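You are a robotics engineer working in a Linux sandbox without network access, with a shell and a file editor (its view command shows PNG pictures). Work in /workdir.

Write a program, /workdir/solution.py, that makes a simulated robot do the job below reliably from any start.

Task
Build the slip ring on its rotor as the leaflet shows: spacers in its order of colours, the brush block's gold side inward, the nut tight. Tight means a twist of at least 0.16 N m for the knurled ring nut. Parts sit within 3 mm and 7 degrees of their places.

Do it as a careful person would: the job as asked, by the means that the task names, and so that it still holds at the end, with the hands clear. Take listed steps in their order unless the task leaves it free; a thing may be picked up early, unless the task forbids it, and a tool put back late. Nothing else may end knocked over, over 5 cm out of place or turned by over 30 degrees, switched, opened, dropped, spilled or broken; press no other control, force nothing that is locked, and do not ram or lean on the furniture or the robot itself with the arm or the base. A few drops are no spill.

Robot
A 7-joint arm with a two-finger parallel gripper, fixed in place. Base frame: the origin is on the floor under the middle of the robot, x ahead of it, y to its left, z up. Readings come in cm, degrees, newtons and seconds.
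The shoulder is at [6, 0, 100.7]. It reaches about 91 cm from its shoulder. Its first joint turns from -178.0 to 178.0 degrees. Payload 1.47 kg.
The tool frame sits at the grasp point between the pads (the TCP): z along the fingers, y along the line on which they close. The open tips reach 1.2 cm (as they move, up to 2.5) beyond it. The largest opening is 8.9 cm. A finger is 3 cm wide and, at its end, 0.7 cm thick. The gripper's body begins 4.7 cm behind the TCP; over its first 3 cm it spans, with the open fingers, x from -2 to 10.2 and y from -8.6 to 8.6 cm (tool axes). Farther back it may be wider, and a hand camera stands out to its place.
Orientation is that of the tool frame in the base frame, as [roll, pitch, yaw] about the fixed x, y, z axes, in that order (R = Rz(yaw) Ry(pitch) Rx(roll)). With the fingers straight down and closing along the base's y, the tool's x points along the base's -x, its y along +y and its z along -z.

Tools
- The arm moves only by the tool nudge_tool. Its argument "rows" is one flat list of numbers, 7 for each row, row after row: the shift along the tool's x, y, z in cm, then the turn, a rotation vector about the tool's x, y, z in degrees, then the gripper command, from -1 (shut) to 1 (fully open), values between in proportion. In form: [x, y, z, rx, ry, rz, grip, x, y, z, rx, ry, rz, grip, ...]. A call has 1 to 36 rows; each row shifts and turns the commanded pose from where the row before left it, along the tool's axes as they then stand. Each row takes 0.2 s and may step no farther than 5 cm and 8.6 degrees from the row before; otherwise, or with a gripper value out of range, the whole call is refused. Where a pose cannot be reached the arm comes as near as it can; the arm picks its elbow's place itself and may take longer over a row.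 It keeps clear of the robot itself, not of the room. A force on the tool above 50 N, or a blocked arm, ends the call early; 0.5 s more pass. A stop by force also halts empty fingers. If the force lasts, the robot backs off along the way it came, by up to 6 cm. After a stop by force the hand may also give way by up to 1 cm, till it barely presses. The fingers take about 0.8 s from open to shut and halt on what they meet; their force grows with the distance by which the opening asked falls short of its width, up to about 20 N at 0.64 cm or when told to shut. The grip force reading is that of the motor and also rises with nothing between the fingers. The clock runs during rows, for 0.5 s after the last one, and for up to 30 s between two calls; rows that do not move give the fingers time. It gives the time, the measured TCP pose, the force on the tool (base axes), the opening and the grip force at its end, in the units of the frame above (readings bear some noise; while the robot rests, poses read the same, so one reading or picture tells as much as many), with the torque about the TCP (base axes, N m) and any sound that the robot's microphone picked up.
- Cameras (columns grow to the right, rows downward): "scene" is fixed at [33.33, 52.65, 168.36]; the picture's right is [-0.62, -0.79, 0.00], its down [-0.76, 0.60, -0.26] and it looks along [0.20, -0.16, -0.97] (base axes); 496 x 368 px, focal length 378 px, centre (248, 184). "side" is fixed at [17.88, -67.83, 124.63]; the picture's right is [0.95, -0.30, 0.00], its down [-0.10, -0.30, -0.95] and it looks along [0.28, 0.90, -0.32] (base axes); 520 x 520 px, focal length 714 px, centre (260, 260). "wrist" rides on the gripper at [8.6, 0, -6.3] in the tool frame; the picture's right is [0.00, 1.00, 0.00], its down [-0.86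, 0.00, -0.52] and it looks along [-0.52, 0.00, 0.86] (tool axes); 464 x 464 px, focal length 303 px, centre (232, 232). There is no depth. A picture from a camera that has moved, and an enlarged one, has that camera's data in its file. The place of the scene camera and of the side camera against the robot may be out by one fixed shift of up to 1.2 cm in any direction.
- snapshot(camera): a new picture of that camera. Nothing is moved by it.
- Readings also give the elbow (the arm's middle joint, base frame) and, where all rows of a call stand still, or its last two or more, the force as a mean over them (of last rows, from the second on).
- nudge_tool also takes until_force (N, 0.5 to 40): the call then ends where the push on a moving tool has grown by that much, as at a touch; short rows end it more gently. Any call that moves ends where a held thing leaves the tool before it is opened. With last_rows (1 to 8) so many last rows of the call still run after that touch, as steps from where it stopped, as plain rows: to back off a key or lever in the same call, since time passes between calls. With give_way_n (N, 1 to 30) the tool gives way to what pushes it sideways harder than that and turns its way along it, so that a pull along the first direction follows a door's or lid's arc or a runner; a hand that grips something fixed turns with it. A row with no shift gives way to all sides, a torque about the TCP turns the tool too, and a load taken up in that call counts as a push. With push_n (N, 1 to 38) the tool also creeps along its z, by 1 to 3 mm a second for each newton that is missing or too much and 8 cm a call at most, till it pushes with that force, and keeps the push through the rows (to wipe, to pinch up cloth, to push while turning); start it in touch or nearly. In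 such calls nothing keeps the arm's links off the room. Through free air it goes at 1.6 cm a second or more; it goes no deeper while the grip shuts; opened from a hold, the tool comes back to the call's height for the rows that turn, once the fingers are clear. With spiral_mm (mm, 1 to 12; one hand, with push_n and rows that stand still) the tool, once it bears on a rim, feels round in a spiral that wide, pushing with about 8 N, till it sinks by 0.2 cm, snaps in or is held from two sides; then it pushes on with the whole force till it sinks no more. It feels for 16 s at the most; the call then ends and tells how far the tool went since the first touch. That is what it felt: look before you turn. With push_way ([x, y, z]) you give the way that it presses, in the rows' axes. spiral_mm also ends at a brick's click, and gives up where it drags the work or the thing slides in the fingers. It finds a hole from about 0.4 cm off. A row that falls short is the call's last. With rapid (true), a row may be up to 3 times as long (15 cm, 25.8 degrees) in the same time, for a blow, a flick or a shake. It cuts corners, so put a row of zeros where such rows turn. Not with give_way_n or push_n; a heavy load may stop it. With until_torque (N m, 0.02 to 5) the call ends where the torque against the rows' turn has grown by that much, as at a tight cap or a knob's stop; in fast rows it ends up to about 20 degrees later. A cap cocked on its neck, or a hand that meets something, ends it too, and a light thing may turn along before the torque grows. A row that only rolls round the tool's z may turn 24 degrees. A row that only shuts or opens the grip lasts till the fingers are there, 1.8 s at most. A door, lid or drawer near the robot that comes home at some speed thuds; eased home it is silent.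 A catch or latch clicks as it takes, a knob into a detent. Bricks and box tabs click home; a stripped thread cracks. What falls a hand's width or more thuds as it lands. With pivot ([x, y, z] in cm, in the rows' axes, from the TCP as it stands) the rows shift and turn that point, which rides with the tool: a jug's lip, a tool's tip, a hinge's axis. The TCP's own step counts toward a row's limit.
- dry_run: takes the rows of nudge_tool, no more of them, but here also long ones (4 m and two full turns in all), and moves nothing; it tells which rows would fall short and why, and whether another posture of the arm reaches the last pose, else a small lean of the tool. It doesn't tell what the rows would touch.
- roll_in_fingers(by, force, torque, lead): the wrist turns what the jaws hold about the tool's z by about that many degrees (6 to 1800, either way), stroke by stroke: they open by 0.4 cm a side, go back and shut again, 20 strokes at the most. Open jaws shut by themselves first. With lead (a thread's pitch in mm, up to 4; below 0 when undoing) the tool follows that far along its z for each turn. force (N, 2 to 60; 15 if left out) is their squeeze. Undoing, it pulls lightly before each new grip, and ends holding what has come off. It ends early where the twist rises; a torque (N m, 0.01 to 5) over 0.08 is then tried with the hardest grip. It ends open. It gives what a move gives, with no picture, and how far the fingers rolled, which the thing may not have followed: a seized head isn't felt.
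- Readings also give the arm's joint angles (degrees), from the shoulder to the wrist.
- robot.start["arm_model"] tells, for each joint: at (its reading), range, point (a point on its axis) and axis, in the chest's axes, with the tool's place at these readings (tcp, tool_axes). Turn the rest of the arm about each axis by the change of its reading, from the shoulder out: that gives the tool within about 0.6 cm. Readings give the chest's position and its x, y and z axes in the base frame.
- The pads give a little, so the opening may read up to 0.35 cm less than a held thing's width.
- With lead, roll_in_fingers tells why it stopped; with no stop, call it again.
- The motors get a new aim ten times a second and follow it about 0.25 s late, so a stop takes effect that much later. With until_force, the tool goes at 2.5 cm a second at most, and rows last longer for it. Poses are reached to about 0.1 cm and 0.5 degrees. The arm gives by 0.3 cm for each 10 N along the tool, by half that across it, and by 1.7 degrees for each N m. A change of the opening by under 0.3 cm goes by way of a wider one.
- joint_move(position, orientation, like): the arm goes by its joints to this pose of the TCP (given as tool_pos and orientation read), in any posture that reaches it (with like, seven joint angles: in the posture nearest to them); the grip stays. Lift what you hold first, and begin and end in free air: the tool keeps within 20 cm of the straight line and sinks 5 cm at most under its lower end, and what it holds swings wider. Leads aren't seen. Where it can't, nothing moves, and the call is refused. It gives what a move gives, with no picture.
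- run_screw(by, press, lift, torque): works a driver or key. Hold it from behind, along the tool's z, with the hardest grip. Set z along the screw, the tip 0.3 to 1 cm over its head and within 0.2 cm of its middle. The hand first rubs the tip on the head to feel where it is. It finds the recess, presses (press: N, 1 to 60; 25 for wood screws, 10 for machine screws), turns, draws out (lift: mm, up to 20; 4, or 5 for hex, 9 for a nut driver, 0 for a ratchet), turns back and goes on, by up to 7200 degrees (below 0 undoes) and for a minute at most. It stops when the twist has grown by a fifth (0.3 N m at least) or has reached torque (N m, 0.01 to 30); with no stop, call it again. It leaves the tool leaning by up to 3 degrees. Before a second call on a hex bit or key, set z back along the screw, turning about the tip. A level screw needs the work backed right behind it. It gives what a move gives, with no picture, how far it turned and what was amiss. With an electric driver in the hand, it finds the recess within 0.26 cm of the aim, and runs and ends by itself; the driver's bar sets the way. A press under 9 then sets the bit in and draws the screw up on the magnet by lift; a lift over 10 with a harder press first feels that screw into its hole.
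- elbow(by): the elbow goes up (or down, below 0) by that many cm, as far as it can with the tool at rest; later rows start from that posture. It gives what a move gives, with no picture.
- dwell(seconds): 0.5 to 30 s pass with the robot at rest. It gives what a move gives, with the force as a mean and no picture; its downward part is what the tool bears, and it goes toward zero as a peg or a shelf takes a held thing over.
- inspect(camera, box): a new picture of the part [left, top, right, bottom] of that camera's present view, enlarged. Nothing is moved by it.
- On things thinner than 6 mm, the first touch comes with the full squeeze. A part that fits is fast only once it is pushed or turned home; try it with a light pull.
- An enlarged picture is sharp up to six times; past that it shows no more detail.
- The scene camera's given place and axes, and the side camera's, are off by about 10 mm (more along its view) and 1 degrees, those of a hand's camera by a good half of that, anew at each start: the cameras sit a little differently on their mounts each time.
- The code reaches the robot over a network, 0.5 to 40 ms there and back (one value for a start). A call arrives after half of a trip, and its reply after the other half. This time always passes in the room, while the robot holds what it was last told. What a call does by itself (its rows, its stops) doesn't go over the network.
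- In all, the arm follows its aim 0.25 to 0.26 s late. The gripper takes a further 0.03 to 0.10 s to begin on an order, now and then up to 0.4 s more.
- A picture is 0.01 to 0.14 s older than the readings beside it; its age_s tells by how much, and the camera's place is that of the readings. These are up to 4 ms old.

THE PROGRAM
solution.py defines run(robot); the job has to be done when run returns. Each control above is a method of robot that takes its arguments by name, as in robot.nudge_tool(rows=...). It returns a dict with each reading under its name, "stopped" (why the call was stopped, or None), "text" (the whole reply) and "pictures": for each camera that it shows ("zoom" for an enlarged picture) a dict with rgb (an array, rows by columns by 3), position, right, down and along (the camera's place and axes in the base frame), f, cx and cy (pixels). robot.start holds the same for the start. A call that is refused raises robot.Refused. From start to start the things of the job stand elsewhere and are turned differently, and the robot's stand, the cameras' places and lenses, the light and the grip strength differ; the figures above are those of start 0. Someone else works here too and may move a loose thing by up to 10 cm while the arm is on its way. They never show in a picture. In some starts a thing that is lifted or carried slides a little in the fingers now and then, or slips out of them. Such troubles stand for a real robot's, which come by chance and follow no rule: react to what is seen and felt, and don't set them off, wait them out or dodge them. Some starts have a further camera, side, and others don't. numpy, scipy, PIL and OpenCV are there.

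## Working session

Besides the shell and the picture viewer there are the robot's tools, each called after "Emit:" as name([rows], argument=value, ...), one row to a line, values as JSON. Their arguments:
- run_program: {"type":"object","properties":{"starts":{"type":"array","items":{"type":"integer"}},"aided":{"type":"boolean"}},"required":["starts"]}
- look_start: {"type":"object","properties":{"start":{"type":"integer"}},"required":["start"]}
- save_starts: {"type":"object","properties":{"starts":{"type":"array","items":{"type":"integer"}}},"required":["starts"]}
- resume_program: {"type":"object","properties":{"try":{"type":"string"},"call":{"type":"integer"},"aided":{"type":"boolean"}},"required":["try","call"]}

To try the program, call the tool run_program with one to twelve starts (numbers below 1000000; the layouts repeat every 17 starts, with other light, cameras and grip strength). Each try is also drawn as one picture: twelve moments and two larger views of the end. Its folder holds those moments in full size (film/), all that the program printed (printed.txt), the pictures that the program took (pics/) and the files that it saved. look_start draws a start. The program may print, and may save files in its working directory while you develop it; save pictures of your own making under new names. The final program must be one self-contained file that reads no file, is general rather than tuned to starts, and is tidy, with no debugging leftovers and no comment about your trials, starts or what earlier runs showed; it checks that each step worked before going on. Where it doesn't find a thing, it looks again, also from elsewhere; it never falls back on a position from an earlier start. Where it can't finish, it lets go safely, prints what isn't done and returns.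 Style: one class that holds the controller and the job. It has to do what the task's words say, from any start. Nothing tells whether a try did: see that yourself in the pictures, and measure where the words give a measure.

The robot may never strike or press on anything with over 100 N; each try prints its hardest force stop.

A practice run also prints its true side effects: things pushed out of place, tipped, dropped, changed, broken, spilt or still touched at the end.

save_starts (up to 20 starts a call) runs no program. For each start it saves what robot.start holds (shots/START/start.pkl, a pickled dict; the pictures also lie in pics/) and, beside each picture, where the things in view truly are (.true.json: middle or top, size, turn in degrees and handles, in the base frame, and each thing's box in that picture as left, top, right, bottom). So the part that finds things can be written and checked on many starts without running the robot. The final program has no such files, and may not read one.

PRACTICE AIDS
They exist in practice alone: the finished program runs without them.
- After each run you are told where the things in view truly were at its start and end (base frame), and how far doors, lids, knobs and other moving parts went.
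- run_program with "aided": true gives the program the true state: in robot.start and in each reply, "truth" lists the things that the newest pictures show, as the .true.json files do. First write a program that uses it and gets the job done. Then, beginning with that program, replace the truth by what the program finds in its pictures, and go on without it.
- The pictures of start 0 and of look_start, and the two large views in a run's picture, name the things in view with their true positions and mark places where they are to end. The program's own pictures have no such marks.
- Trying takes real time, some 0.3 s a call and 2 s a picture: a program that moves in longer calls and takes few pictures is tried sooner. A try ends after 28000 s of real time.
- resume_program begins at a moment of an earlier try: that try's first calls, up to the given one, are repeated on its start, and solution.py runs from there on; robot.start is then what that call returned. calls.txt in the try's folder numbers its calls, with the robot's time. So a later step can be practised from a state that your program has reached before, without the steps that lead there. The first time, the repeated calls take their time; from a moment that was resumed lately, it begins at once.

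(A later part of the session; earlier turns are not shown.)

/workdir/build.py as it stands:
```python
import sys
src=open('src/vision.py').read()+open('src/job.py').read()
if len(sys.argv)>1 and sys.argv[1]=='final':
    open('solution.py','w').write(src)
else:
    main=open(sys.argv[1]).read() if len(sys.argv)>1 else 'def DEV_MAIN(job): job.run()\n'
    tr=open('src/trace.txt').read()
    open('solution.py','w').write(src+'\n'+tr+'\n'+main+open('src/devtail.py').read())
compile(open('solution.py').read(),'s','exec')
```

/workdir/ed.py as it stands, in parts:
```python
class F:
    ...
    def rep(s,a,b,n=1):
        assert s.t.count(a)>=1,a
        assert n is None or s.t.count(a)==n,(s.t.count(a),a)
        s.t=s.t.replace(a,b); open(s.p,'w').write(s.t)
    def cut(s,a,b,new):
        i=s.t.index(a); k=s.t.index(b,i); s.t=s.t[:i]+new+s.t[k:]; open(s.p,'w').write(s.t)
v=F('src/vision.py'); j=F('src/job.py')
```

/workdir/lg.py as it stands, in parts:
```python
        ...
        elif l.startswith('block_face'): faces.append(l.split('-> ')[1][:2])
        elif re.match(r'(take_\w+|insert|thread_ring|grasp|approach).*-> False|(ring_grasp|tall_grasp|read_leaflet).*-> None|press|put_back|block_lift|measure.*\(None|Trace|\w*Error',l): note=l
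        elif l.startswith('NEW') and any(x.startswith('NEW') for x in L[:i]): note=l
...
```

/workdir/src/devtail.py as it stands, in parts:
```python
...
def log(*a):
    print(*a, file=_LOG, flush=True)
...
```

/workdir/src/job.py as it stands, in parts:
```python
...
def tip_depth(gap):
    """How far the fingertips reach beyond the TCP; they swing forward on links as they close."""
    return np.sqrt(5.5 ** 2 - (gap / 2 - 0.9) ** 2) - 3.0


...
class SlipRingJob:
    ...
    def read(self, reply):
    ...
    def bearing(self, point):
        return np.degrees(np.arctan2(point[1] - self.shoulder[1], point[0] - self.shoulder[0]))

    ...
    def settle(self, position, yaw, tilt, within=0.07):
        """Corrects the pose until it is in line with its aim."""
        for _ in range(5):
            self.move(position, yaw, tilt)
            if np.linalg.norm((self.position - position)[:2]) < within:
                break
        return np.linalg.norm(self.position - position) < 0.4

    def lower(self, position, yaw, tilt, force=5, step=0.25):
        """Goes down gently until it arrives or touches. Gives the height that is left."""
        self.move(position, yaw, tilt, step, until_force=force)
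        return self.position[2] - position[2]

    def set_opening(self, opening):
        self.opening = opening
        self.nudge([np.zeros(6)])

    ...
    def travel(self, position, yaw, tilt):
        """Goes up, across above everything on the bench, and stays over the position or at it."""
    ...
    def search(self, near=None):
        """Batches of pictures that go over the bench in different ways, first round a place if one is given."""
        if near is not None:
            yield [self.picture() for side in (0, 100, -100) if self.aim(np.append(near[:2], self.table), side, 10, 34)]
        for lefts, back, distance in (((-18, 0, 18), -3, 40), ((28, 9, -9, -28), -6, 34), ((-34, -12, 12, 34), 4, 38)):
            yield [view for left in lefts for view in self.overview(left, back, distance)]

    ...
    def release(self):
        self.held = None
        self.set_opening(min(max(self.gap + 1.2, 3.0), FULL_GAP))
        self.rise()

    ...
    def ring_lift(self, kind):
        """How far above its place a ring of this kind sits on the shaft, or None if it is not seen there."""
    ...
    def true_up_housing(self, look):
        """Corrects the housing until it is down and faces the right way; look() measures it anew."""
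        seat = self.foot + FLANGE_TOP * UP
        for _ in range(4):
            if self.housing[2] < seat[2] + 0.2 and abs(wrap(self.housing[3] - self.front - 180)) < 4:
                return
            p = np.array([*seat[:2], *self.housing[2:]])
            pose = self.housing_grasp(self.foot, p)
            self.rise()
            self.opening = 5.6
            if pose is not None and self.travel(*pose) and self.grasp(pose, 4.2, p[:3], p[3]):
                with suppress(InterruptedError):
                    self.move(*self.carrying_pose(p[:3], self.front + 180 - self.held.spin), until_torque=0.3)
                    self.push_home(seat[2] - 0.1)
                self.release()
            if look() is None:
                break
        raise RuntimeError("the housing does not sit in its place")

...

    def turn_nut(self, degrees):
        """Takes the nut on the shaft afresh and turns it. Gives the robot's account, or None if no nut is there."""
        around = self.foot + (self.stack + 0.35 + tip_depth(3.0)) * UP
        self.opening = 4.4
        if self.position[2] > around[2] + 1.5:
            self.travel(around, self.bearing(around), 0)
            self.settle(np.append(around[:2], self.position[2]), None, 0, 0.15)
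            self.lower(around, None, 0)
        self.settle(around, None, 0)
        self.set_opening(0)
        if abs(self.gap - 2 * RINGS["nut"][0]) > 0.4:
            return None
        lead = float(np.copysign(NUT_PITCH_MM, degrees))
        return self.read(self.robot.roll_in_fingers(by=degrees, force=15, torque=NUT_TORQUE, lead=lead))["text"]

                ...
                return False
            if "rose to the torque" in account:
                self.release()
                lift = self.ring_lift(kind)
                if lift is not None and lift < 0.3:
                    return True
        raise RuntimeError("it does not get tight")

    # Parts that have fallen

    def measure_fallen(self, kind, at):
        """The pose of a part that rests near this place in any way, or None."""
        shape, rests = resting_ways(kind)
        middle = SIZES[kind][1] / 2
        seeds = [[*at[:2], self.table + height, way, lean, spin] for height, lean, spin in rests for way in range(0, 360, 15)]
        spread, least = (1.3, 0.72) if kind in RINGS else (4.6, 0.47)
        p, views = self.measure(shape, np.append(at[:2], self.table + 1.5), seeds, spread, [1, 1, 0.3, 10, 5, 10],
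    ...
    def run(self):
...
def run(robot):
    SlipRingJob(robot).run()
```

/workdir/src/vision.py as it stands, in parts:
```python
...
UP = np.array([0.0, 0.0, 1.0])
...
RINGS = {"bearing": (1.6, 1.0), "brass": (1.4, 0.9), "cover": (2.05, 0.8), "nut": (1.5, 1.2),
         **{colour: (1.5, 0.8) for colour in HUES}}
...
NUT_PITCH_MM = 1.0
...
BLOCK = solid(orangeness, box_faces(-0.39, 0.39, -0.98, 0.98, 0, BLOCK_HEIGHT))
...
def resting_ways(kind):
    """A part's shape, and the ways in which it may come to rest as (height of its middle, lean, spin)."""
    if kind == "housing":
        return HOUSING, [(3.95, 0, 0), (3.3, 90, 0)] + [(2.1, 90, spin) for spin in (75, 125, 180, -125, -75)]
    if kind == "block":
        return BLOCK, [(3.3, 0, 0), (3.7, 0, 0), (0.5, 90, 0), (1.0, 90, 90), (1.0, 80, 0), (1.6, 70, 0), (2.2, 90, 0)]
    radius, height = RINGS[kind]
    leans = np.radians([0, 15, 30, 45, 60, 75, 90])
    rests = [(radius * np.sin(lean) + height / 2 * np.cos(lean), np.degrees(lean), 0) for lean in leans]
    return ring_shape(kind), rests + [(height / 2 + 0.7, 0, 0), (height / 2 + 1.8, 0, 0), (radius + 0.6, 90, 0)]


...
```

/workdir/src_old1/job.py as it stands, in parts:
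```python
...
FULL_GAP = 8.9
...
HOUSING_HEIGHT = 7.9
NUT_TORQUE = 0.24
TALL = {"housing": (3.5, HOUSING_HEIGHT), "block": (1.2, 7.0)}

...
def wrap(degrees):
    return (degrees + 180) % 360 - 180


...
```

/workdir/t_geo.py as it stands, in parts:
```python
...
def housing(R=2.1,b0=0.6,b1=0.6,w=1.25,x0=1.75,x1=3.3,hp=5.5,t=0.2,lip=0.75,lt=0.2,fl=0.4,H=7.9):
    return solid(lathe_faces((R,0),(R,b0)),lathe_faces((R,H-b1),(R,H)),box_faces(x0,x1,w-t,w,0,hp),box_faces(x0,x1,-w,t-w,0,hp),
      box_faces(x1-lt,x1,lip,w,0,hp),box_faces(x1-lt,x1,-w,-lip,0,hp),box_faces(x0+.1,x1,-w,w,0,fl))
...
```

```bash
cd /workdir && sed -i 's/thread_ring/put_ring/' lg.py && N=30 python3 lg.py 019 | cut -c1-330
```

```text
== 019_start102 The slip ring is built and its nut is tight. | .67] real 789 cpu 48
 lifts -0.11 -0.03 -0.07 0.08 -0.00 0.03 -0.02 -0.02 -0.15 -0.01 0.13 faces -1 0 -1 nut ['540.0', '540.0', '540.0', '540.0', '420.0', '120.0 stopped: the twist at the wrist rose to the torque ask']
 L54 v17 NEW nut [53.25 45.73] 0.6
 L55 v17 take_ring(<bearing at=[48.4  53.93 73.91]>) -> False
 L228 v36 HELD brass True [-0.01  0.04  2.63] moved [-0.    0.04  0.  ] tilt 2.1 (+2.1) spin -0.0 q 0.99
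 L346 v48 HELD blue True [-0.02 -0.01  2.59] moved [-0.05 -0.01  0.  ] tilt 2.1 (+2.1) spin -0.0 q 0.97
 L371 v52 NEW bearing [53.18 45.28] 2.3; nut [50.78 24.74] 1.7; block [73.9  18.31] 1.3; housing [63.46 23.38] 1.2; cover [49.31 11.36] 0.9; block [57.1  19.94] 0.5
 L462 v65 measure(<>, [73.9  18.31 78.11]) -> (None, (<>, <>))
 L463 v65 take_block(<block at=[73.9  18.31 73.91]>) -> False
 L518 v73 block_lift() -> -0.04
 L626 v83 block_lift() -> -0.08
== 019_start104 The slip ring is built and its nut is tight. | 3] real 1004 cpu 169
 lifts -0.14 -0.04 -0.08 0.04 -0.01 -0.07 -0.04 -0.02 -0.15 0.00 0.13 faces 0 1. 1. nut ['540.0', '540.0', '540.0', '521.0 stopped: the twist at the wrist rose to the torque ask']
 L412 v56 #220 nudge n7  t376.9 [41.33, 38.36, 95.38] [-179.9, -3.1, 44.8] gap0.0 heard: thud stopped in row 7: the held thing left the tool; the commanded pose is now the measured
 L419 v58 measure(<>, [41.4  38.57 80.23]) -> (None, (<>, <>))
 L428 v62 #234 elbow n0 {'by': 15} t415.4 [40.32, 40.46, 91.01] [180.0, 4.9, 169.5] gap8.87 out of reach, approached as far as the arm can: row 1
 L451 v69 measure(<>, [37.98 42.04 75.53]) -> (None, (<>, <>, <>, <>))
 L463 v73 measure(<>, [42.15 42.54 75.53]) -> (None, (<>, <>, <>, <>))
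 L480 v75 #268 nudge n13  t603.5 [34.84, 48.21, 90.86] [-179.7, 25.0, 94.1] gap0.01 heard: thud stopped in row 11: the held thing left the tool; the commanded pose is now the measu
 L489 v78 NEW block [62.11 41.91] 0.5
 L530 v85 NEW housing [25.88 52.86] 1.9
 L548 v90 NEW block [59.9  42.52] 0.5
 L567 v92 HELD housing True [ 0.16 -0.02  7.1 ] moved [ 0.11 -0.02  0.  ] tilt -0.1 (+0.0) spin -5.7 q 0.54
 L644 v102 block_lift() -> -0.05
 L755 v112 block_lift() -> -0.06
== 019_start105 The slip ring is built and its nut is tight. | .36] real 646 cpu 43
 lifts -0.16 -0.04 -0.25 -0.06 -0.18 -0.12 -0.28 -0.17 -0.27 -0.22 -0.07 faces 1. 0 1. nut ['540.0', '540.0', '540.0', '521.0 stopped: the twist at the wrist rose to the torque ask']
 L140 v25 HELD brass True [-0.37 -0.01  2.99] moved [-0.32 -0.01  0.33] tilt 2.4 (+2.2) spin -0.0 q 0.99
 L214 v33 HELD brass True [-0.22  0.02  2.85] moved [-0.24  0.02  0.28] tilt -0.4 (-0.0) spin -0.0 q 0.99
 L251 v37 HELD green True [-0.42 -0.01  2.88] moved [-0.35 -0.01  0.35] tilt 2.4 (+2.4) spin -0.0 q 0.96
 L305 v42 ring_lift(brass) -> -0.28
 L328 v45 HELD blue True [-0.35  0.02  2.87] moved [-0.35  0.02  0.35] tilt 1.9 (+2.4) spin -0.0 q 0.97
 L383 v50 ring_lift(bearing) -> -0.27
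 L466 v63 HELD block True [0.88 0.02 7.25] moved [-0.18  0.02  0.29] tilt -0.1 (+0.0) spin +0.6 q 0.98
 L484 v65 block_lift() -> -0.10
 L546 v72 HELD nut True [-0.33  0.01  2.92] moved [-0.27  0.01  0.32] tilt 0.2 (+0.0) spin -0.0 q 0.91
 L592 v75 block_lift() -> -0.14
== 019_start111 The slip ring is built and its nut is tight. | .24] real 822 cpu 75
 lifts -0.17 -0.02 -0.11 0.03 -0.12 -0.02 0.04 -0.09 -0.14 -0.09 -0.03 faces 0 1. 1. nut ['540.0', '540.0', '540.0', '540.0', '2.0 stopped: the twist at the wrist rose to the torque asked']
 L150 v28 #84 nudge n8  t163.2 [45.06, 38.14, 86.87] [179.6, -0.1, 134.1] gap0.02 stopped in row 7: the held thing left the tool; the commanded pose is now the measured one
 L159 v31 NEW brass [44.86 37.75] 2.8; nut [74.52 19.88] 0.6
 L189 v36 HELD brass True [-0.04  0.1   2.61] moved [0.01 0.1  0.  ] tilt 2.2 (+2.2) spin -0.0 q 0.99
 L267 v44 HELD brass True [-0.01  0.06  2.64] moved [0.01 0.06 0.  ] tilt 1.9 (+2.0) spin -0.0 q 0.99
 L300 v47 #167 elbow n0 {'by': 15} t317.3 [21.32, 41.71, 90.83] [-179.9, -0.1, 70.2] gap2.97 out of reach, approached as far as the arm can: row 1
 L342 v52 HELD brass True [-0.    0.1   2.58] moved [0.02 0.1  0.  ] tilt 1.9 (+2.1) spin -0.0 q 0.99
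 L376 v55 #207 elbow n0 {'by': 15} t376.0 [35.04, 46.37, 90.8] [-179.8, 0.1, 107.8] gap2.98 out of reach, approached as far as the arm can: row 1
 L414 v59 #227 elbow n0 {'by': 15} t404.8 [8.3, 38.63, 90.76] [-179.9, 0.1, 86.3] gap3.21 out of reach, approached as far as the arm can: row 1
 L441 v63 measure(<>, [39.2  20.07 77.77]) -> (None, (<>, <>))
 L442 v63 take_housing(<housing at=[39.2  20.07 73.97]>) -> False
 L449 v66 NEW nut [36.01 38.95] 2.1; block [49.37 27.17] 1.6; cover [31.96 14.68] 1.4; housing [46.86 14.95] 0.9
 L538 v79 #298 nudge n4 {'push_n': 8, 'spiral_mm': 3, } t564.3 [28.18, 32.25, 84.47] [-179.9, -0.5, 47.7] gap2.0 the tool went since the first touch: [-0.1, -0.31, -0.07]
 L551 v81 block_lift() -> -0.08
 L659 v91 block_lift() -> -0.09
== 019_start112 The slip ring is built and its nut is tight. | .81] real 698 cpu 43
 lifts -0.18 0.03 -0.18 -0.05 -0.13 -0.05 -0.11 -0.03 -0.17 -0.09 -0.02 faces -1 -1 nut ['540.0', '540.0', '540.0', '500.0 stopped: the twist at the wrist rose to the torque ask']
 L408 v55 HELD housing True [-0.02 -0.03  7.02] moved [-0.04 -0.03  0.  ] tilt 1.5 (+1.7) spin -0.1 q 0.64
 L468 v62 #252 nudge n4 {'push_n': 8, 'spiral_mm': 3, } t449.7 [25.26, -42.07, 84.45] [180.0, -0.3, -45.0] gap2.01 the tool went since the first touch: [-0.2, 0.18, -0.08]
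 L478 v64 block_lift() -> -0.07
 L576 v72 #317 elbow n0 {'by': 15} t682.8 [27.82, -44.71, 90.21] [179.9, 0.3, 148.1] gap5.64 out of reach, approached as far as the arm can: row 1
 L584 v74 block_lift() -> -0.04
 L605 v76 block_lift() -> -0.05
== 019_start113 Stopped at nut: it does not get tight. Not done: nut. | 25] real 1770 cpu 44
 lifts -0.25 -0.06 -0.19 -0.10 -0.14 -0.08 -0.11 -0.10 -0.24 -0.11 faces 1. 1. nut ['540.0', '540.0', '540.0', '540.0', '540.0', '540.0', '540.0', '540.0', '540.0', '540.0', '540.0', '540.0', '540.0', '385.0 stopped: it turns too hard, or the strokes slip, at ab']
 L479 v64 block_lift() -> -0.07
```

View /workdir/runs/019_start113/film.png

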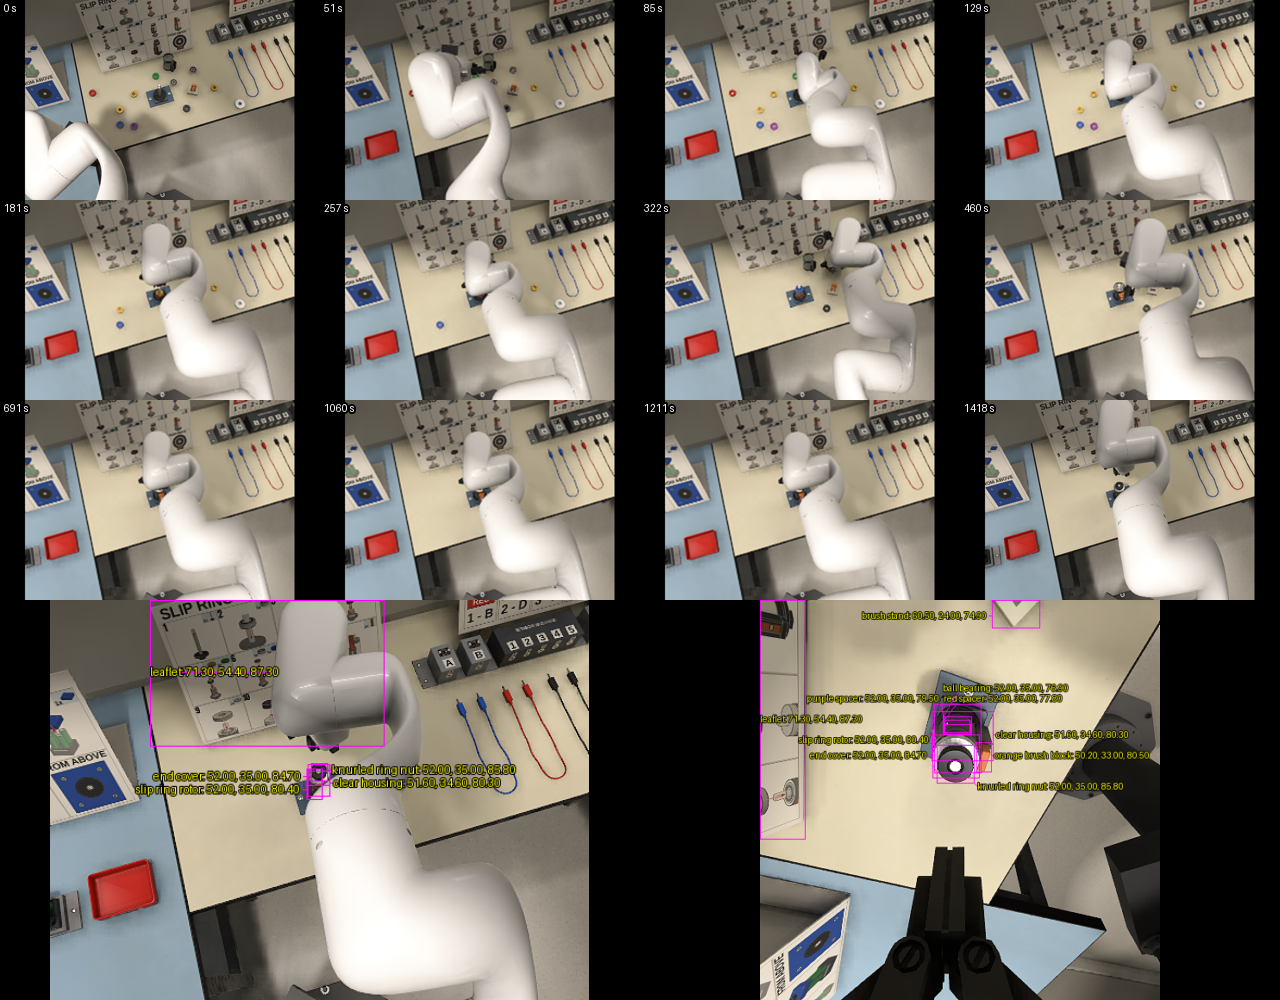

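```bash
cd /workdir && for r in 113 102 111; do echo == $r; grep "roll_" runs/019_start$r/log.txt | sed "s/{'by.*lead': 1.0}//" | cut -c1-420; done; grep -h "roll_" runs/013*/log.txt | grep stopped | sed "s/{'by.*lead': 1.0}//" | cut -c1-420; grep -n "gap0.0 heard" -B12 runs/019_start104/log.txt | cut -c1-200 | head -30
```

```text
== 113
  #305 roll_ n0  t561.3 [51.96, 34.95, 87.86] [-179.3, 0.3, 37.3] F[-0.17, -0.09, 0.13] gap4.46 j[21, 27, 19, 97, -9, 58, 6] fingers rolled: 540.0 strokes: 5
  #308 roll_ n0  t601.4 [51.96, 34.98, 87.76] [-179.5, 0.0, 36.9] F[-0.01, -0.07, -0.25] gap4.49 j[23, 26, 17, 98, -8, 57, 6] fingers rolled: 540.0 strokes: 5
  #312 roll_ n0  t642.2 [51.94, 34.97, 87.71] [179.4, 0.0, 36.9] F[-0.05, -0.15, -0.1] gap4.49 j[24, 26, 15, 98, -9, 57, 6] fingers rolled: 540.0 strokes: 5
  #315 roll_ n0  t690.7 [51.96, 35.01, 87.74] [-180.0, 0.2, 36.7] F[0.0, -0.03, 0.12] gap4.48 j[24, 26, 15, 98, -8, 57, 6] fingers rolled: 540.0 strokes: 6
  #318 roll_ n0  t764.3 [51.9, 35.0, 87.83] [-179.8, 0.5, 37.1] F[0.1, -0.15, -0.02] gap4.47 j[25, 26, 15, 98, -8, 58, 5] fingers rolled: 540.0 strokes: 10
  #321 roll_ n0  t838.2 [51.96, 34.99, 87.82] [180.0, 0.1, 37.4] F[-0.11, 0.26, -0.13] gap4.5 j[25, 26, 15, 98, -8, 57, 5] fingers rolled: 540.0 strokes: 10
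  #324 roll_ n0  t911.8 [51.9, 35.08, 87.85] [-179.2, 0.4, 37.8] F[0.0, 0.09, -0.32] gap4.47 j[24, 26, 15, 97, -7, 58, 4] fingers rolled: 540.0 strokes: 10
  #327 roll_ n0  t986.2 [51.98, 34.99, 87.74] [179.2, 0.0, 38.2] F[-0.2, 0.11, 0.07] gap4.49 j[25, 26, 15, 98, -9, 57, 5] fingers rolled: 540.0 strokes: 10
  #330 roll_ n0  t1060.4 [51.83, 34.88, 87.88] [-179.9, -0.1, 38.2] F[0.13, -0.13, 0.08] gap4.49 j[24, 26, 15, 98, -8, 57, 4] fingers rolled: 540.0 strokes: 10
  #335 roll_ n0  t1135.8 [51.93, 34.98, 87.96] [-179.7, 0.4, 38.3] F[-0.04, -0.13, 0.07] gap4.49 j[24, 26, 15, 98, -8, 58, 4] fingers rolled: 540.0 strokes: 10
  #339 roll_ n0  t1210.5 [51.96, 35.01, 87.79] [179.8, -0.4, 38.3] F[-0.11, -0.05, 0.1] gap4.5 j[25, 26, 15, 98, -8, 56, 4] fingers rolled: 540.0 strokes: 10
  #342 roll_ n0  t1285.2 [51.92, 34.96, 87.85] [179.9, 0.6, 38.5] F[0.12, 0.0, -0.05] gap4.49 j[25, 26, 15, 97, -8, 58, 4] fingers rolled: 540.0 strokes: 10
  #346 roll_ n0  t1359.4 [51.83, 34.92, 87.84] [-179.9, 0.0, 37.8] F[-0.03, 0.09, -0.14] gap4.49 j[24, 26, 15, 98, -8, 57, 4] fingers rolled: 540.0 strokes: 10
  #349 roll_ n0  t1415.2 [51.98, 35.02, 87.93] [-179.9, 0.6, -27.2] F[-0.02, 0.07, 0.03] gap4.49 j[33, 26, 5, 98, -2, 57, 65] fingers rolled: 385.0 strokes: 7 stopped: it turns too hard, or the strokes slip, at about 0.22 N m
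== 102
  #330 roll_ n0  t604.6 [56.47, 33.03, 87.68] [179.4, 0.4, 33.3] F[0.17, -0.09, -0.22] gap4.39 j[22, 32, 14, 90, -9, 60, 6] fingers rolled: 540.0 strokes: 5
  #333 roll_ n0  t636.1 [56.46, 32.99, 87.7] [-179.9, 0.3, -146.6] F[0.01, 0.15, -0.15] gap4.44 j[47, 31, -18, 91, 10, 59, 173] fingers rolled: 540.0 strokes: 4
  #336 roll_ n0  t675.3 [56.49, 33.1, 87.7] [179.7, 0.0, -146.8] F[0.05, -0.15, 0.05] gap4.42 j[47, 32, -18, 90, 11, 60, 173] fingers rolled: 540.0 strokes: 4
  #339 roll_ n0  t714.8 [56.49, 32.99, 87.77] [179.8, 0.5, -147.0] F[0.06, -0.13, -0.12] gap4.42 j[48, 31, -18, 91, 11, 59, 173] fingers rolled: 540.0 strokes: 4
  #342 roll_ n0  t788.9 [56.47, 33.07, 87.79] [179.9, 0.7, -38.7] F[0.16, 0.11, 0.22] gap4.47 j[38, 31, -6, 90, 4, 60, 69] fingers rolled: 420.0 strokes: 8
  #345 roll_ n0  t816.3 [56.52, 32.99, 87.78] [-180.0, 0.2, 17.3] F[0.03, 0.11, 0.21] gap4.5 j[29, 31, 5, 90, -3, 60, 18] fingers rolled: 120.0 strokes: 4 stopped: the twist at the wrist rose to the torque asked for
== 111
  #352 roll_ n0  t679.5 [30.75, 35.01, 87.8] [179.7, -0.5, -111.0] F[0.27, 0.15, -0.18] gap4.39 j[10, 0, 45, 133, 1, 48, 165] fingers rolled: 540.0 strokes: 4
  #355 roll_ n0  t728.0 [30.72, 35.01, 87.66] [178.9, 0.0, 68.9] F[-0.03, 0.12, -0.03] gap4.42 j[22, -1, 33, 134, -1, 47, -13] fingers rolled: 540.0 strokes: 5
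  #358 roll_ n0  t768.4 [30.78, 35.0, 87.79] [179.9, -0.3, 68.8] F[0.02, 0.13, -0.12] gap4.42 j[25, -1, 30, 134, 1, 47, -15] fingers rolled: 540.0 strokes: 5
  #362 roll_ n0  t809.5 [30.72, 34.96, 87.6] [179.3, 0.6, 68.9] F[-0.14, 0.01, 0.07] gap4.43 j[26, 0, 29, 133, -1, 47, -13] fingers rolled: 540.0 strokes: 5
  #365 roll_ n0  t823.1 [30.8, 35.0, 87.91] [-179.8, 0.1, 53.0] F[-0.14, 0.03, 0.07] gap4.37 j[26, -1, 28, 133, 1, 48, 1] fingers rolled: 2.0 strokes: 2 stopped: the twist at the wrist rose to the torque asked for
  #319 roll_ n0  t710.4 [37.79, 35.0, 87.82] [179.5, -0.3, 46.3] F[-0.1, -0.22, 0.09] gap4.49 j[25, 7, 23, 124, -5, 49, 5] fingers rolled: 517.0 strokes: 6 stopped: the twist at the wrist rose to the torque asked for
  #315 roll_ n0  t696.9 [44.88, 42.03, 87.66] [180.0, 0.5, 45.6] F[0.02, -0.12, -0.14] gap4.43 j[31, 26, 19, 99, -10, 57, 8] fingers rolled: 521.0 strokes: 6 stopped: the twist at the wrist rose to the torque asked for
  #342 roll_ n0  t773.0 [37.87, 34.99, 87.8] [-179.6, -0.4, 46.2] F[-0.12, 0.07, 0.14] gap4.42 j[24, 7, 24, 124, -4, 48, 4] fingers rolled: 513.0 strokes: 6 stopped: the twist at the wrist rose to the torque asked for
  #315 roll_ n0  t736.0 [51.93, 34.97, 87.77] [179.5, 0.1, 35.9] F[0.07, -0.03, -0.07] gap4.42 j[25, 26, 15, 98, -8, 57, 7] fingers rolled: 521.0 strokes: 6 stopped: the twist at the wrist rose to the torque asked for
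```

```bash
cd /workdir && for r in 111 113 102 104 105 112; do echo == $r $(grep -o "front [-0-9.]*" runs/019_start$r/log.txt | tail -1); grep -E "^(measure|HELD (housing|block)|tall_grasp|true_up|block_lift)" runs/019_start$r/log.txt | tail -14 | sed 's/(<>, <>)//; s/kind=//' | cut -c1-130; done
```

```text
== 111 front 44.96608711862691
measure(<>, [46.86 14.95 77.77]) -> ([ 46.97  14.77  73.94 310.62], )
tall_grasp(<housing at=[46.86 14.95 73.97]>, [ 46.97  14.77  73.94 310.62]) -> ([46.97 14.77 81.01], 490.62, 0)
HELD housing True [0.04 0.06 6.93] moved [0.08 0.06 0.  ] tilt 0.0 (+0.0) spin -0.2 q 0.51
measure(<>, [30.81 34.97 80.17]) -> ([ 30.81  35.06  76.27 225.57], )
true_up_housing(see_housing) -> None
measure(<>, [49.37 27.17 78.17]) -> ([49.18 27.05 74.28 51.63], )
tall_grasp(<block at=[49.37 27.17 73.97]>, [ 49.18  27.05  74.28 231.63]) -> ([48.52 26.23 81.18], 411.63, 0)
HELD block True [0.94 0.08 6.84] moved [-0.09  0.08  0.  ] tilt 0.0 (+0.0) spin -0.6 q 0.97
measure(<>, [30.81 34.97 82.17]) -> ([ 28.93  33.08  77.09 225.14], )
block_lift() -> -0.08
true_up_housing(g) -> None
measure(<>, [30.81 34.97 82.17]) -> ([ 29.01  33.02  77.08 226.21], )
block_lift() -> -0.09
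true_up_housing(g) -> None
== 113 front 44.982673628250005
measure(<>, [66.06 38.55 77.8 ]) -> ([ 66.07  38.52  73.95 264.47], )
tall_grasp(<housing at=[66.06 38.55 74.  ]>, [ 66.07  38.52  73.95 264.47]) -> ([65.97 38.16 80.99], 434.47, 9)
HELD housing True [-0.75  0.01  7.05] moved [-0.04  0.01  0.  ] tilt 8.7 (+0.0) spin +0.1 q 0.56
measure(<>, [51.95 35.02 80.2 ]) -> ([ 51.99  35.02  76.37 225.19], )
true_up_housing(see_housing) -> None
measure(<>, [60.6  23.87 78.2 ]) -> ([60.49 23.96 74.26 13.61], )
tall_grasp(<block at=[60.6  23.87 74.  ]>, [ 60.49  23.96  74.26 193.61]) -> ([59.47 23.71 81.16], 373.61, 0)
HELD block True [ 0.94 -0.01  6.83] moved [-0.12 -0.01  0.  ] tilt 0.3 (+0.0) spin +0.7 q 0.97
measure(<>, [51.95 35.02 82.2 ]) -> ([ 50.19  33.14  77.12 227.96], )
block_lift() -> -0.07
true_up_housing(g) -> None
== 102 front 0.09434950315319418
tall_grasp(<housing at=[63.46 23.38 73.91]>, [ 63.46  23.3   73.92 275.77]) -> ([63.46 23.3  80.98], 455.77, 0)
HELD housing True [0.03 0.05 7.13] moved [0.09 0.05 0.  ] tilt 0.0 (+0.0) spin -0.4 q 0.74
measure(<>, [56.47 32.97 80.11]) -> ([ 56.4   32.98  76.31 180.61], )
true_up_housing(see_housing) -> None
measure(<>, [73.9  18.31 78.11]) -> (None, )
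measure(<>, [57.1  19.94 78.11]) -> ([ 57.07  19.86  74.22 148.47], )
tall_grasp(<block at=[57.1  19.94 73.91]>, [ 57.07  19.86  74.22 148.47]) -> ([56.17 20.41 81.11], 328.47, 0)
HELD block True [0.9  0.01 6.84] moved [-0.18  0.01  0.  ] tilt -0.1 (+0.0) spin -0.8 q 0.98
measure(<>, [56.47 32.97 82.11]) -> ([ 53.91  32.83  77.07 183.3 ], )
block_lift() -> -0.04
true_up_housing(g) -> None
measure(<>, [56.47 32.97 82.11]) -> ([ 53.88  32.81  77.03 183.72], )
block_lift() -> -0.08
true_up_housing(g) -> None
== 104 front 44.73766127008187
measure(<>, [25.92 52.84 77.83]) -> ([ 25.92  52.89  73.93 354.21], )
tall_grasp(<housing at=[25.92 52.84 74.03]>, [ 25.92  52.89  73.93 354.21]) -> ([25.92 52.89 81.  ], 534.21, 0)
HELD housing True [ 0.16 -0.02  7.1 ] moved [ 0.11 -0.02  0.  ] tilt -0.1 (+0.0) spin -5.7 q 0.54
measure(<>, [41.4  38.57 80.23]) -> ([ 41.38  38.57  76.41 225.06], )
true_up_housing(see_housing) -> None
measure(<>, [52.66 25.41 78.23]) -> ([53.18 24.86 74.4  44.34], )
tall_grasp(<block at=[52.66 25.41 74.03]>, [ 53.18  24.86  74.4  224.34]) -> ([52.43 24.12 81.3 ], 404.34, 0)
HELD block True [ 1.18 -0.01  6.89] moved [-0.01 -0.01  0.  ] tilt 0.0 (+0.0) spin -0.4 q 0.98
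measure(<>, [41.4  38.57 82.23]) -> ([ 39.57  36.71  77.18 221.22], )
block_lift() -> -0.05
true_up_housing(g) -> None
measure(<>, [41.4  38.57 82.23]) -> ([ 39.63  36.68  77.17 227.52], )
block_lift() -> -0.06
true_up_housing(g) -> None
== 105 front 45.018789741819226
measure(<>, [58.49 36.33 77.81]) -> ([58.64 36.34 73.98  1.93], )
tall_grasp(<housing at=[58.49 36.33 74.01]>, [58.64 36.34 73.98  1.93]) -> ([58.64 36.34 81.04], 181.93, 0)
HELD housing True [ 0.04 -0.01  7.03] moved [ 0.04 -0.01  0.  ] tilt 0.2 (+0.0) spin -0.5 q 0.54
measure(<>, [44.96 35.01 80.21]) -> ([ 44.89  34.95  76.34 226.42], )
true_up_housing(see_housing) -> None
measure(<>, [55.93 25.54 78.21]) -> ([55.79 25.51 74.33  5.7 ], )
tall_grasp(<block at=[55.93 25.54 74.01]>, [ 55.79  25.51  74.33 185.7 ]) -> ([54.74 25.41 81.23], 365.70, 0)
HELD block True [0.88 0.02 7.25] moved [-0.18  0.02  0.29] tilt -0.1 (+0.0) spin +0.6 q 0.98
measure(<>, [44.96 35.01 82.21]) -> ([ 43.17  33.07  77.11 228.13], )
block_lift() -> -0.10
true_up_housing(g) -> None
measure(<>, [44.96 35.01 82.21]) -> ([ 43.19  33.03  77.08 229.54], )
block_lift() -> -0.14
true_up_housing(g) -> None
== 112 front -45.04969575204004
measure(<>, [ 27.93 -44.88  80.11]) -> ([ 27.9  -44.84  76.27 135.3 ], )
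true_up_housing(see_housing) -> None
measure(<>, [ 17.71 -50.72  78.11]) -> ([ 17.73 -50.62  74.26  94.74], )
tall_grasp(<block at=[ 17.71 -50.72  73.91]>, [ 17.73 -50.62  74.26  94.74]) -> ([ 17.64 -49.57  81.16], 274.74, 0)
HELD block True [ 1.1  -0.03  6.96] moved [ 0.03 -0.03  0.  ] tilt -0.2 (+0.0) spin +1.1 q 0.98
measure(<>, [ 27.93 -44.88  82.11]) -> ([ 26.2  -42.99  77.04 135.06], )
block_lift() -> -0.07
true_up_housing(g) -> None
measure(<>, [ 27.93 -44.88  82.11]) -> ([ 26.23 -42.91  77.07 132.65], )
block_lift() -> -0.04
tall_grasp([ 27.93 -44.88  73.91], [ 27.93 -44.88  76.27 130.8 ]) -> ([ 27.93 -44.88  83.34], 310.80, 0)
measure(<>, [ 27.93 -44.88  82.11]) -> ([ 26.11 -43.11  77.06 137.37], )
block_lift() -> -0.05
true_up_housing(g) -> None
```

```bash
cd /workdir && python3 - <<'E'
import glob,re
for f in sorted(glob.glob('runs/*/log.txt')):
    L=open(f).read().split('\n')
    for i,l in enumerate(L):
        if 'left the tool' in l:
            g=[k for k in range(i) if re.match(r'grasp.*True',L[k])]
            if not g: continue
            k=g[-1]; n=[x for x in L[:k] if x.startswith('  #') and ' t' in x and 'nudge' in x][-1]
            P=lambda x: re.search(r' t([\d.]+) (\[[^]]*\])',x).groups()
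            print(f[5:17],L[k][-24:],P(n),'->',P(l),re.search(r' n\d+',l)[0],re.search(r'row \d+',l)[0], sum('nudge' in x for x in L[k:i+1]))
E
sed -n 400,424p runs/019_start104/log.txt | cut -c1-170
```

```text
011_start3/l 99 15.01 73.99]) -> True ('173.0', '[54.99, 15.14, 76.58]') -> ('175.9', '[52.72, 19.83, 90.54]')  n8 row 4 2
013_start113  5.33, 0), 2.80) -> True ('286.6', '[66.09, 16.47, 76.67]') -> ('288.5', '[66.13, 16.51, 87.28]')  n8 row 8 1
014_start111 96.50, 0), 4.20) -> True ('162.8', '[39.31, 20.06, 81.17]') -> ('166.9', '[39.14, 19.97, 95.55]')  n7 row 7 2
014_start111 63.05, 0), 3.20) -> True ('852.4', '[28.73, 44.89, 76.58]') -> ('855.9', '[28.79, 45.06, 89.01]')  n7 row 7 2
015_start111 34.21, 0), 2.80) -> True ('175.5', '[45.0, 38.19, 76.51]') -> ('181.5', '[45.21, 38.02, 94.07]')  n10 row 3 4
015_start111 .77, -20), 2.00) -> True ('908.8', '[47.69, 20.66, 76.92]') -> ('911.5', '[47.61, 20.58, 91.08]')  n8 row 8 1
015_start111 .86, -15), 2.00) -> True ('959.1', '[49.82, 14.53, 76.91]') -> ('961.1', '[49.98, 14.59, 88.74]')  n7 row 7 1
019_start104 05.81, 3), 4.20) -> True ('372.2', '[61.55, 35.02, 81.17]') -> ('376.9', '[41.33, 38.36, 95.38]')  n7 row 7 2
019_start104 .29, -25), 4.20) -> True ('598.9', '[59.41, 39.42, 78.7]') -> ('603.5', '[34.84, 48.21, 90.86]')  n13 row 11 2
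019_start111 34.21, 0), 2.80) -> True ('161.2', '[45.04, 37.97, 76.62]') -> ('163.2', '[45.06, 38.14, 86.87]')  n8 row 7 1
lower([61.55 34.96 85.32], 405.81) -> 0.15
approach(<kind=housing at=[61.92 34.91 74.03]>, ([61.55 34.96 81.12], 405.81, 3)) -> True
  #214 inspect view56
  #215 nudge n6 {'until_force': 5} t368.1 [61.6, 35.04, 82.6] [180.0, -3.1, 46.2] F[-0.6, -0.2, 0.2] gap5.59 j[18, 44, 19, 79, -15, 56, -6]
lower([61.55 34.96 82.62], 405.81) -> -0.02
  #216 nudge n1  t368.9 [61.58, 34.91, 82.42] [-180.0, -3.1, 45.6] F[0.2, -0.8, -0.3] gap5.59 j[18, 44, 19, 80, -15, 55, -6]
  #217 nudge n6 {'until_force': 5} t370.6 [61.51, 35.03, 81.11] [-180.0, -3.1, 45.7] F[-0.4, 0.8, 0.1] gap5.59 j[19, 45, 18, 80, -15, 54, -5]
lower([61.55 34.96 81.12], 405.81) -> -0.01
  #218 nudge n1  t372.2 [61.55, 35.02, 81.17] [-179.7, -2.9, 45.7] F[-0.26, -0.22, 0.97] gap4.22 j[19, 46, 19, 79, -15, 55, -6]
grasp(([61.55 34.96 81.12], 405.81, 3), 4.20) -> True
take_tall(<kind=housing at=[61.64 35.05 74.05]>, <>) -> True
take_housing(<kind=housing at=[61.64 35.05 74.05]>) -> True
  #219 nudge n8  t374.4 [61.39, 35.11, 95.23] [179.6, -2.7, 45.8] F[0.0, -0.5, -0.4] gap4.22 j[20, 38, 20, 68, -13, 73, -7]
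  #220 nudge n7  t376.9 [41.33, 38.36, 95.38] [-179.9, -3.1, 44.8] F[0.7, -0.1, -0.3] gap0.0 j[22, 9, 27, 110, -5, 59, 6] heard: thud stopped in row 7: the held thing lef
  #221 nudge n1  t378.0 [41.33, 38.36, 95.38] [-179.9, -3.1, 44.8] F[-0.02, 0.12, 0.19] gap2.99 j[22, 9, 27, 110, -5, 59, 6]
  #222 nudge n19  t382.3 [35.19, 39.31, 95.76] [-179.9, 5.1, 172.6] F[-0.3, -0.3, 0.0] gap8.87 j[18, 3, 38, 116, -8, 59, -113]
  #223 inspect view57
  #224 nudge n36  t390.1 [42.6, 32.57, 95.56] [179.9, 5.2, -77.7] F[-0.1, -0.3, 0.4] gap8.87 j[22, 3, 18, 116, 4, 59, 116]
  #225 inspect view58
search_pose() -> ([ 40.13  38.75  76.54 224.77], 0.19)
measure(<>, [41.4  38.57 80.23]) -> (None, (<>, <>))
  #226 nudge n18  t394.8 [44.77, 41.92, 98.09] [179.7, -9.9, 47.5] F[0.6, 0.5, 0.3] gap8.87 j[20, 13, 30, 103, -9, 56, 6]
  #227 snapshot view59
  #228 nudge n15  t398.4 [37.11, 40.88, 98.07] [180.0, -10.4, 147.4] F[0.3, -0.6, 1.3] gap8.87 j[9, 12, 43, 104, 2, 68, -97]
  #229 snapshot view60
```

```bash
cd /workdir && python3 - <<'E'
from ed import *
v.rep('''NUT_TORQUE = 0.24
''','''NUT_TORQUES = (0.2,) * 6 + (0.18,) * 5    # N m, call by call; a weak grip may slip before the higher one
''')
j.cut('''    def turn_nut(self, degrees):''','''    # Parts that have fallen''','''    def grip_nut(self):
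        """Takes the nut on the shaft afresh. Tells whether it is there."""
        around = self.foot + (self.stack + 0.35 + tip_depth(3.0)) * UP
        self.opening = 4.4
        if self.position[2] > around[2] + 1.5:
            self.travel(around, self.bearing(around), 0)
            self.settle(np.append(around[:2], self.position[2]), None, 0, 0.15)
            self.lower(around, None, 0)
        self.settle(around, None, 0)
        self.set_opening(0)
        return abs(self.gap - 2 * RINGS["nut"][0]) < 0.4

    def seat_nut(self, kind):
        """Screws the nut down until the twist rises, and checks that it has come to rest on the cover."""
        for torque in NUT_TORQUES:
            if not self.grip_nut():
                self.release()
                return False
            reply = self.read(self.robot.roll_in_fingers(by=540, force=15, torque=torque, lead=NUT_PITCH_MM))
            if "rose to the torque" in reply["text"]:
                self.release()
                lift = self.ring_lift(kind)
                if lift is not None and lift < 0.3:
                    return True
        self.release()
        raise RuntimeError("it does not get tight")

''')
j.rep('''        for _ in range(4):
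            if self.housing[2] < seat[2] + 0.2 and abs(wrap(self.housing[3] - self.front - 180)) < 4:''','''        for tolerance in (3.2, 3.2, 4, 4.5, 5):
            if self.housing[2] < seat[2] + 0.2 and abs(wrap(self.housing[3] - self.front - 180)) < tolerance:''')
v.rep('''        return BLOCK, [(3.3, 0, 0), (3.7, 0, 0), (0.5, 90, 0), (1.0, 90, 90), (1.0, 80, 0), (1.6, 70, 0), (2.2, 90, 0)]
''','''        propped = [(3.3 * np.cos(np.radians(lean)) + 0.4, lean, 0) for lean in (20, 32, 45, 58, 70, 80, 90)]
        return BLOCK, propped + [(3.3, 0, 0), (3.7, 0, 0), (1.0, 90, 90), (2.2, 90, 0)]
''')
E
cat ed.py; grep -n "def turn_nut\|def grip_nut\|# Parts that have fallen" src/job.py
cat > d_slip.py <<'E'
def DEV_MAIN(job):
    rng = np.random.default_rng(int(abs(job.robot.start["pictures"]["wrist"]["rgb"].sum())) + SEED)
    real = job.robot._r.nudge_tool
    state = Record(held=None, fuse=None, count={})
    class R:
        def __getattr__(s, n): return getattr(job_robot, n)
    job_robot = job.robot._r
    def nudge_tool(rows, **kw):
        if job.held is not state.held:
            state.held = job.held; state.fuse = None
            if job.held and job.held.thing is not None:
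                k = job.held.thing.kind
                if rng.random() < CHANCE.get(k, CHANCE["ring"]) and state.count.get(k, 0) < 1: state.fuse = rng.uniform(0.35, 1.0) * 16; state.kind = k
        rows = list(rows); n = len(rows) // 7
        if job.held and state.fuse is not None and not kw:
            if state.fuse < n - 1:
                k = int(state.fuse); state.fuse = None; state.count[state.kind] = state.count.get(state.kind, 0) + 1
                rows = (rows + [0, 0, 0, 0, 0, 0, -1] * 7)[:7 * min(36, k + 9)]
                for i in (k, k + 1): rows[7 * i + 6] = 2 * (job.gap + 1.5) / FULL_GAP - 1
                log("==== SLIP", state.kind, "row", k, "of", n, "from", job.position)
            elif job.position[2] < job.table + 12 or n > 2: state.fuse = max(state.fuse - n, 0)
        return real(rows=rows, **kw)
    r = R(); r.nudge_tool = nudge_tool; job.robot._r = r
    job.run()
SEED = 0
CHANCE = dict(ring=0.6, housing=0.9, block=0.9)
E
python3 build.py d_slip.py; cat lf.py
```

```text
class F:
    def __init__(s,p): s.p=p; s.t=open(p).read()
    def rep(s,a,b,n=1):
        assert s.t.count(a)>=1,a
        assert n is None or s.t.count(a)==n,(s.t.count(a),a)
        s.t=s.t.replace(a,b); open(s.p,'w').write(s.t)
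    def cut(s,a,b,new):
        i=s.t.index(a); k=s.t.index(b,i); s.t=s.t[:i]+new+s.t[k:]; open(s.p,'w').write(s.t)
v=F('src/vision.py'); j=F('src/job.py')
725:    def grip_nut(self):
752:    # Parts that have fallen
import sys,re
for run in sys.argv[1:]:
    print('==',run); view=''; on=False; last=''
    for i,l in enumerate(open(f'runs/{run}/log.txt').read().split('\n')):
        m=re.search(r'view(\d+)$',l); view=m[1] if m else view
        if l.startswith('===='): print(l); on=False
        if l.startswith('take_'): on=True
        if on and re.match(r'search_pose|block_end|set_upright|set_down|grasp|Trace|\w*Error',l):
            s=re.sub(r' +',' ',l)[:110]
            if l.startswith('search_pose') and float(l.rstrip(')').split()[-1])<0.4: print(f'[v{view} {l.rstrip(")").split()[-1]}]',end=''); continue
            print(f' L{i} v{view}',s.replace('search_pose() -> ','').replace('set_upright','SU'))
        elif on and re.search('blocked|above|limit|left the',l): print(f' L{i}',re.sub(r" F\[[^]]*\]",'',l)[:200])
```

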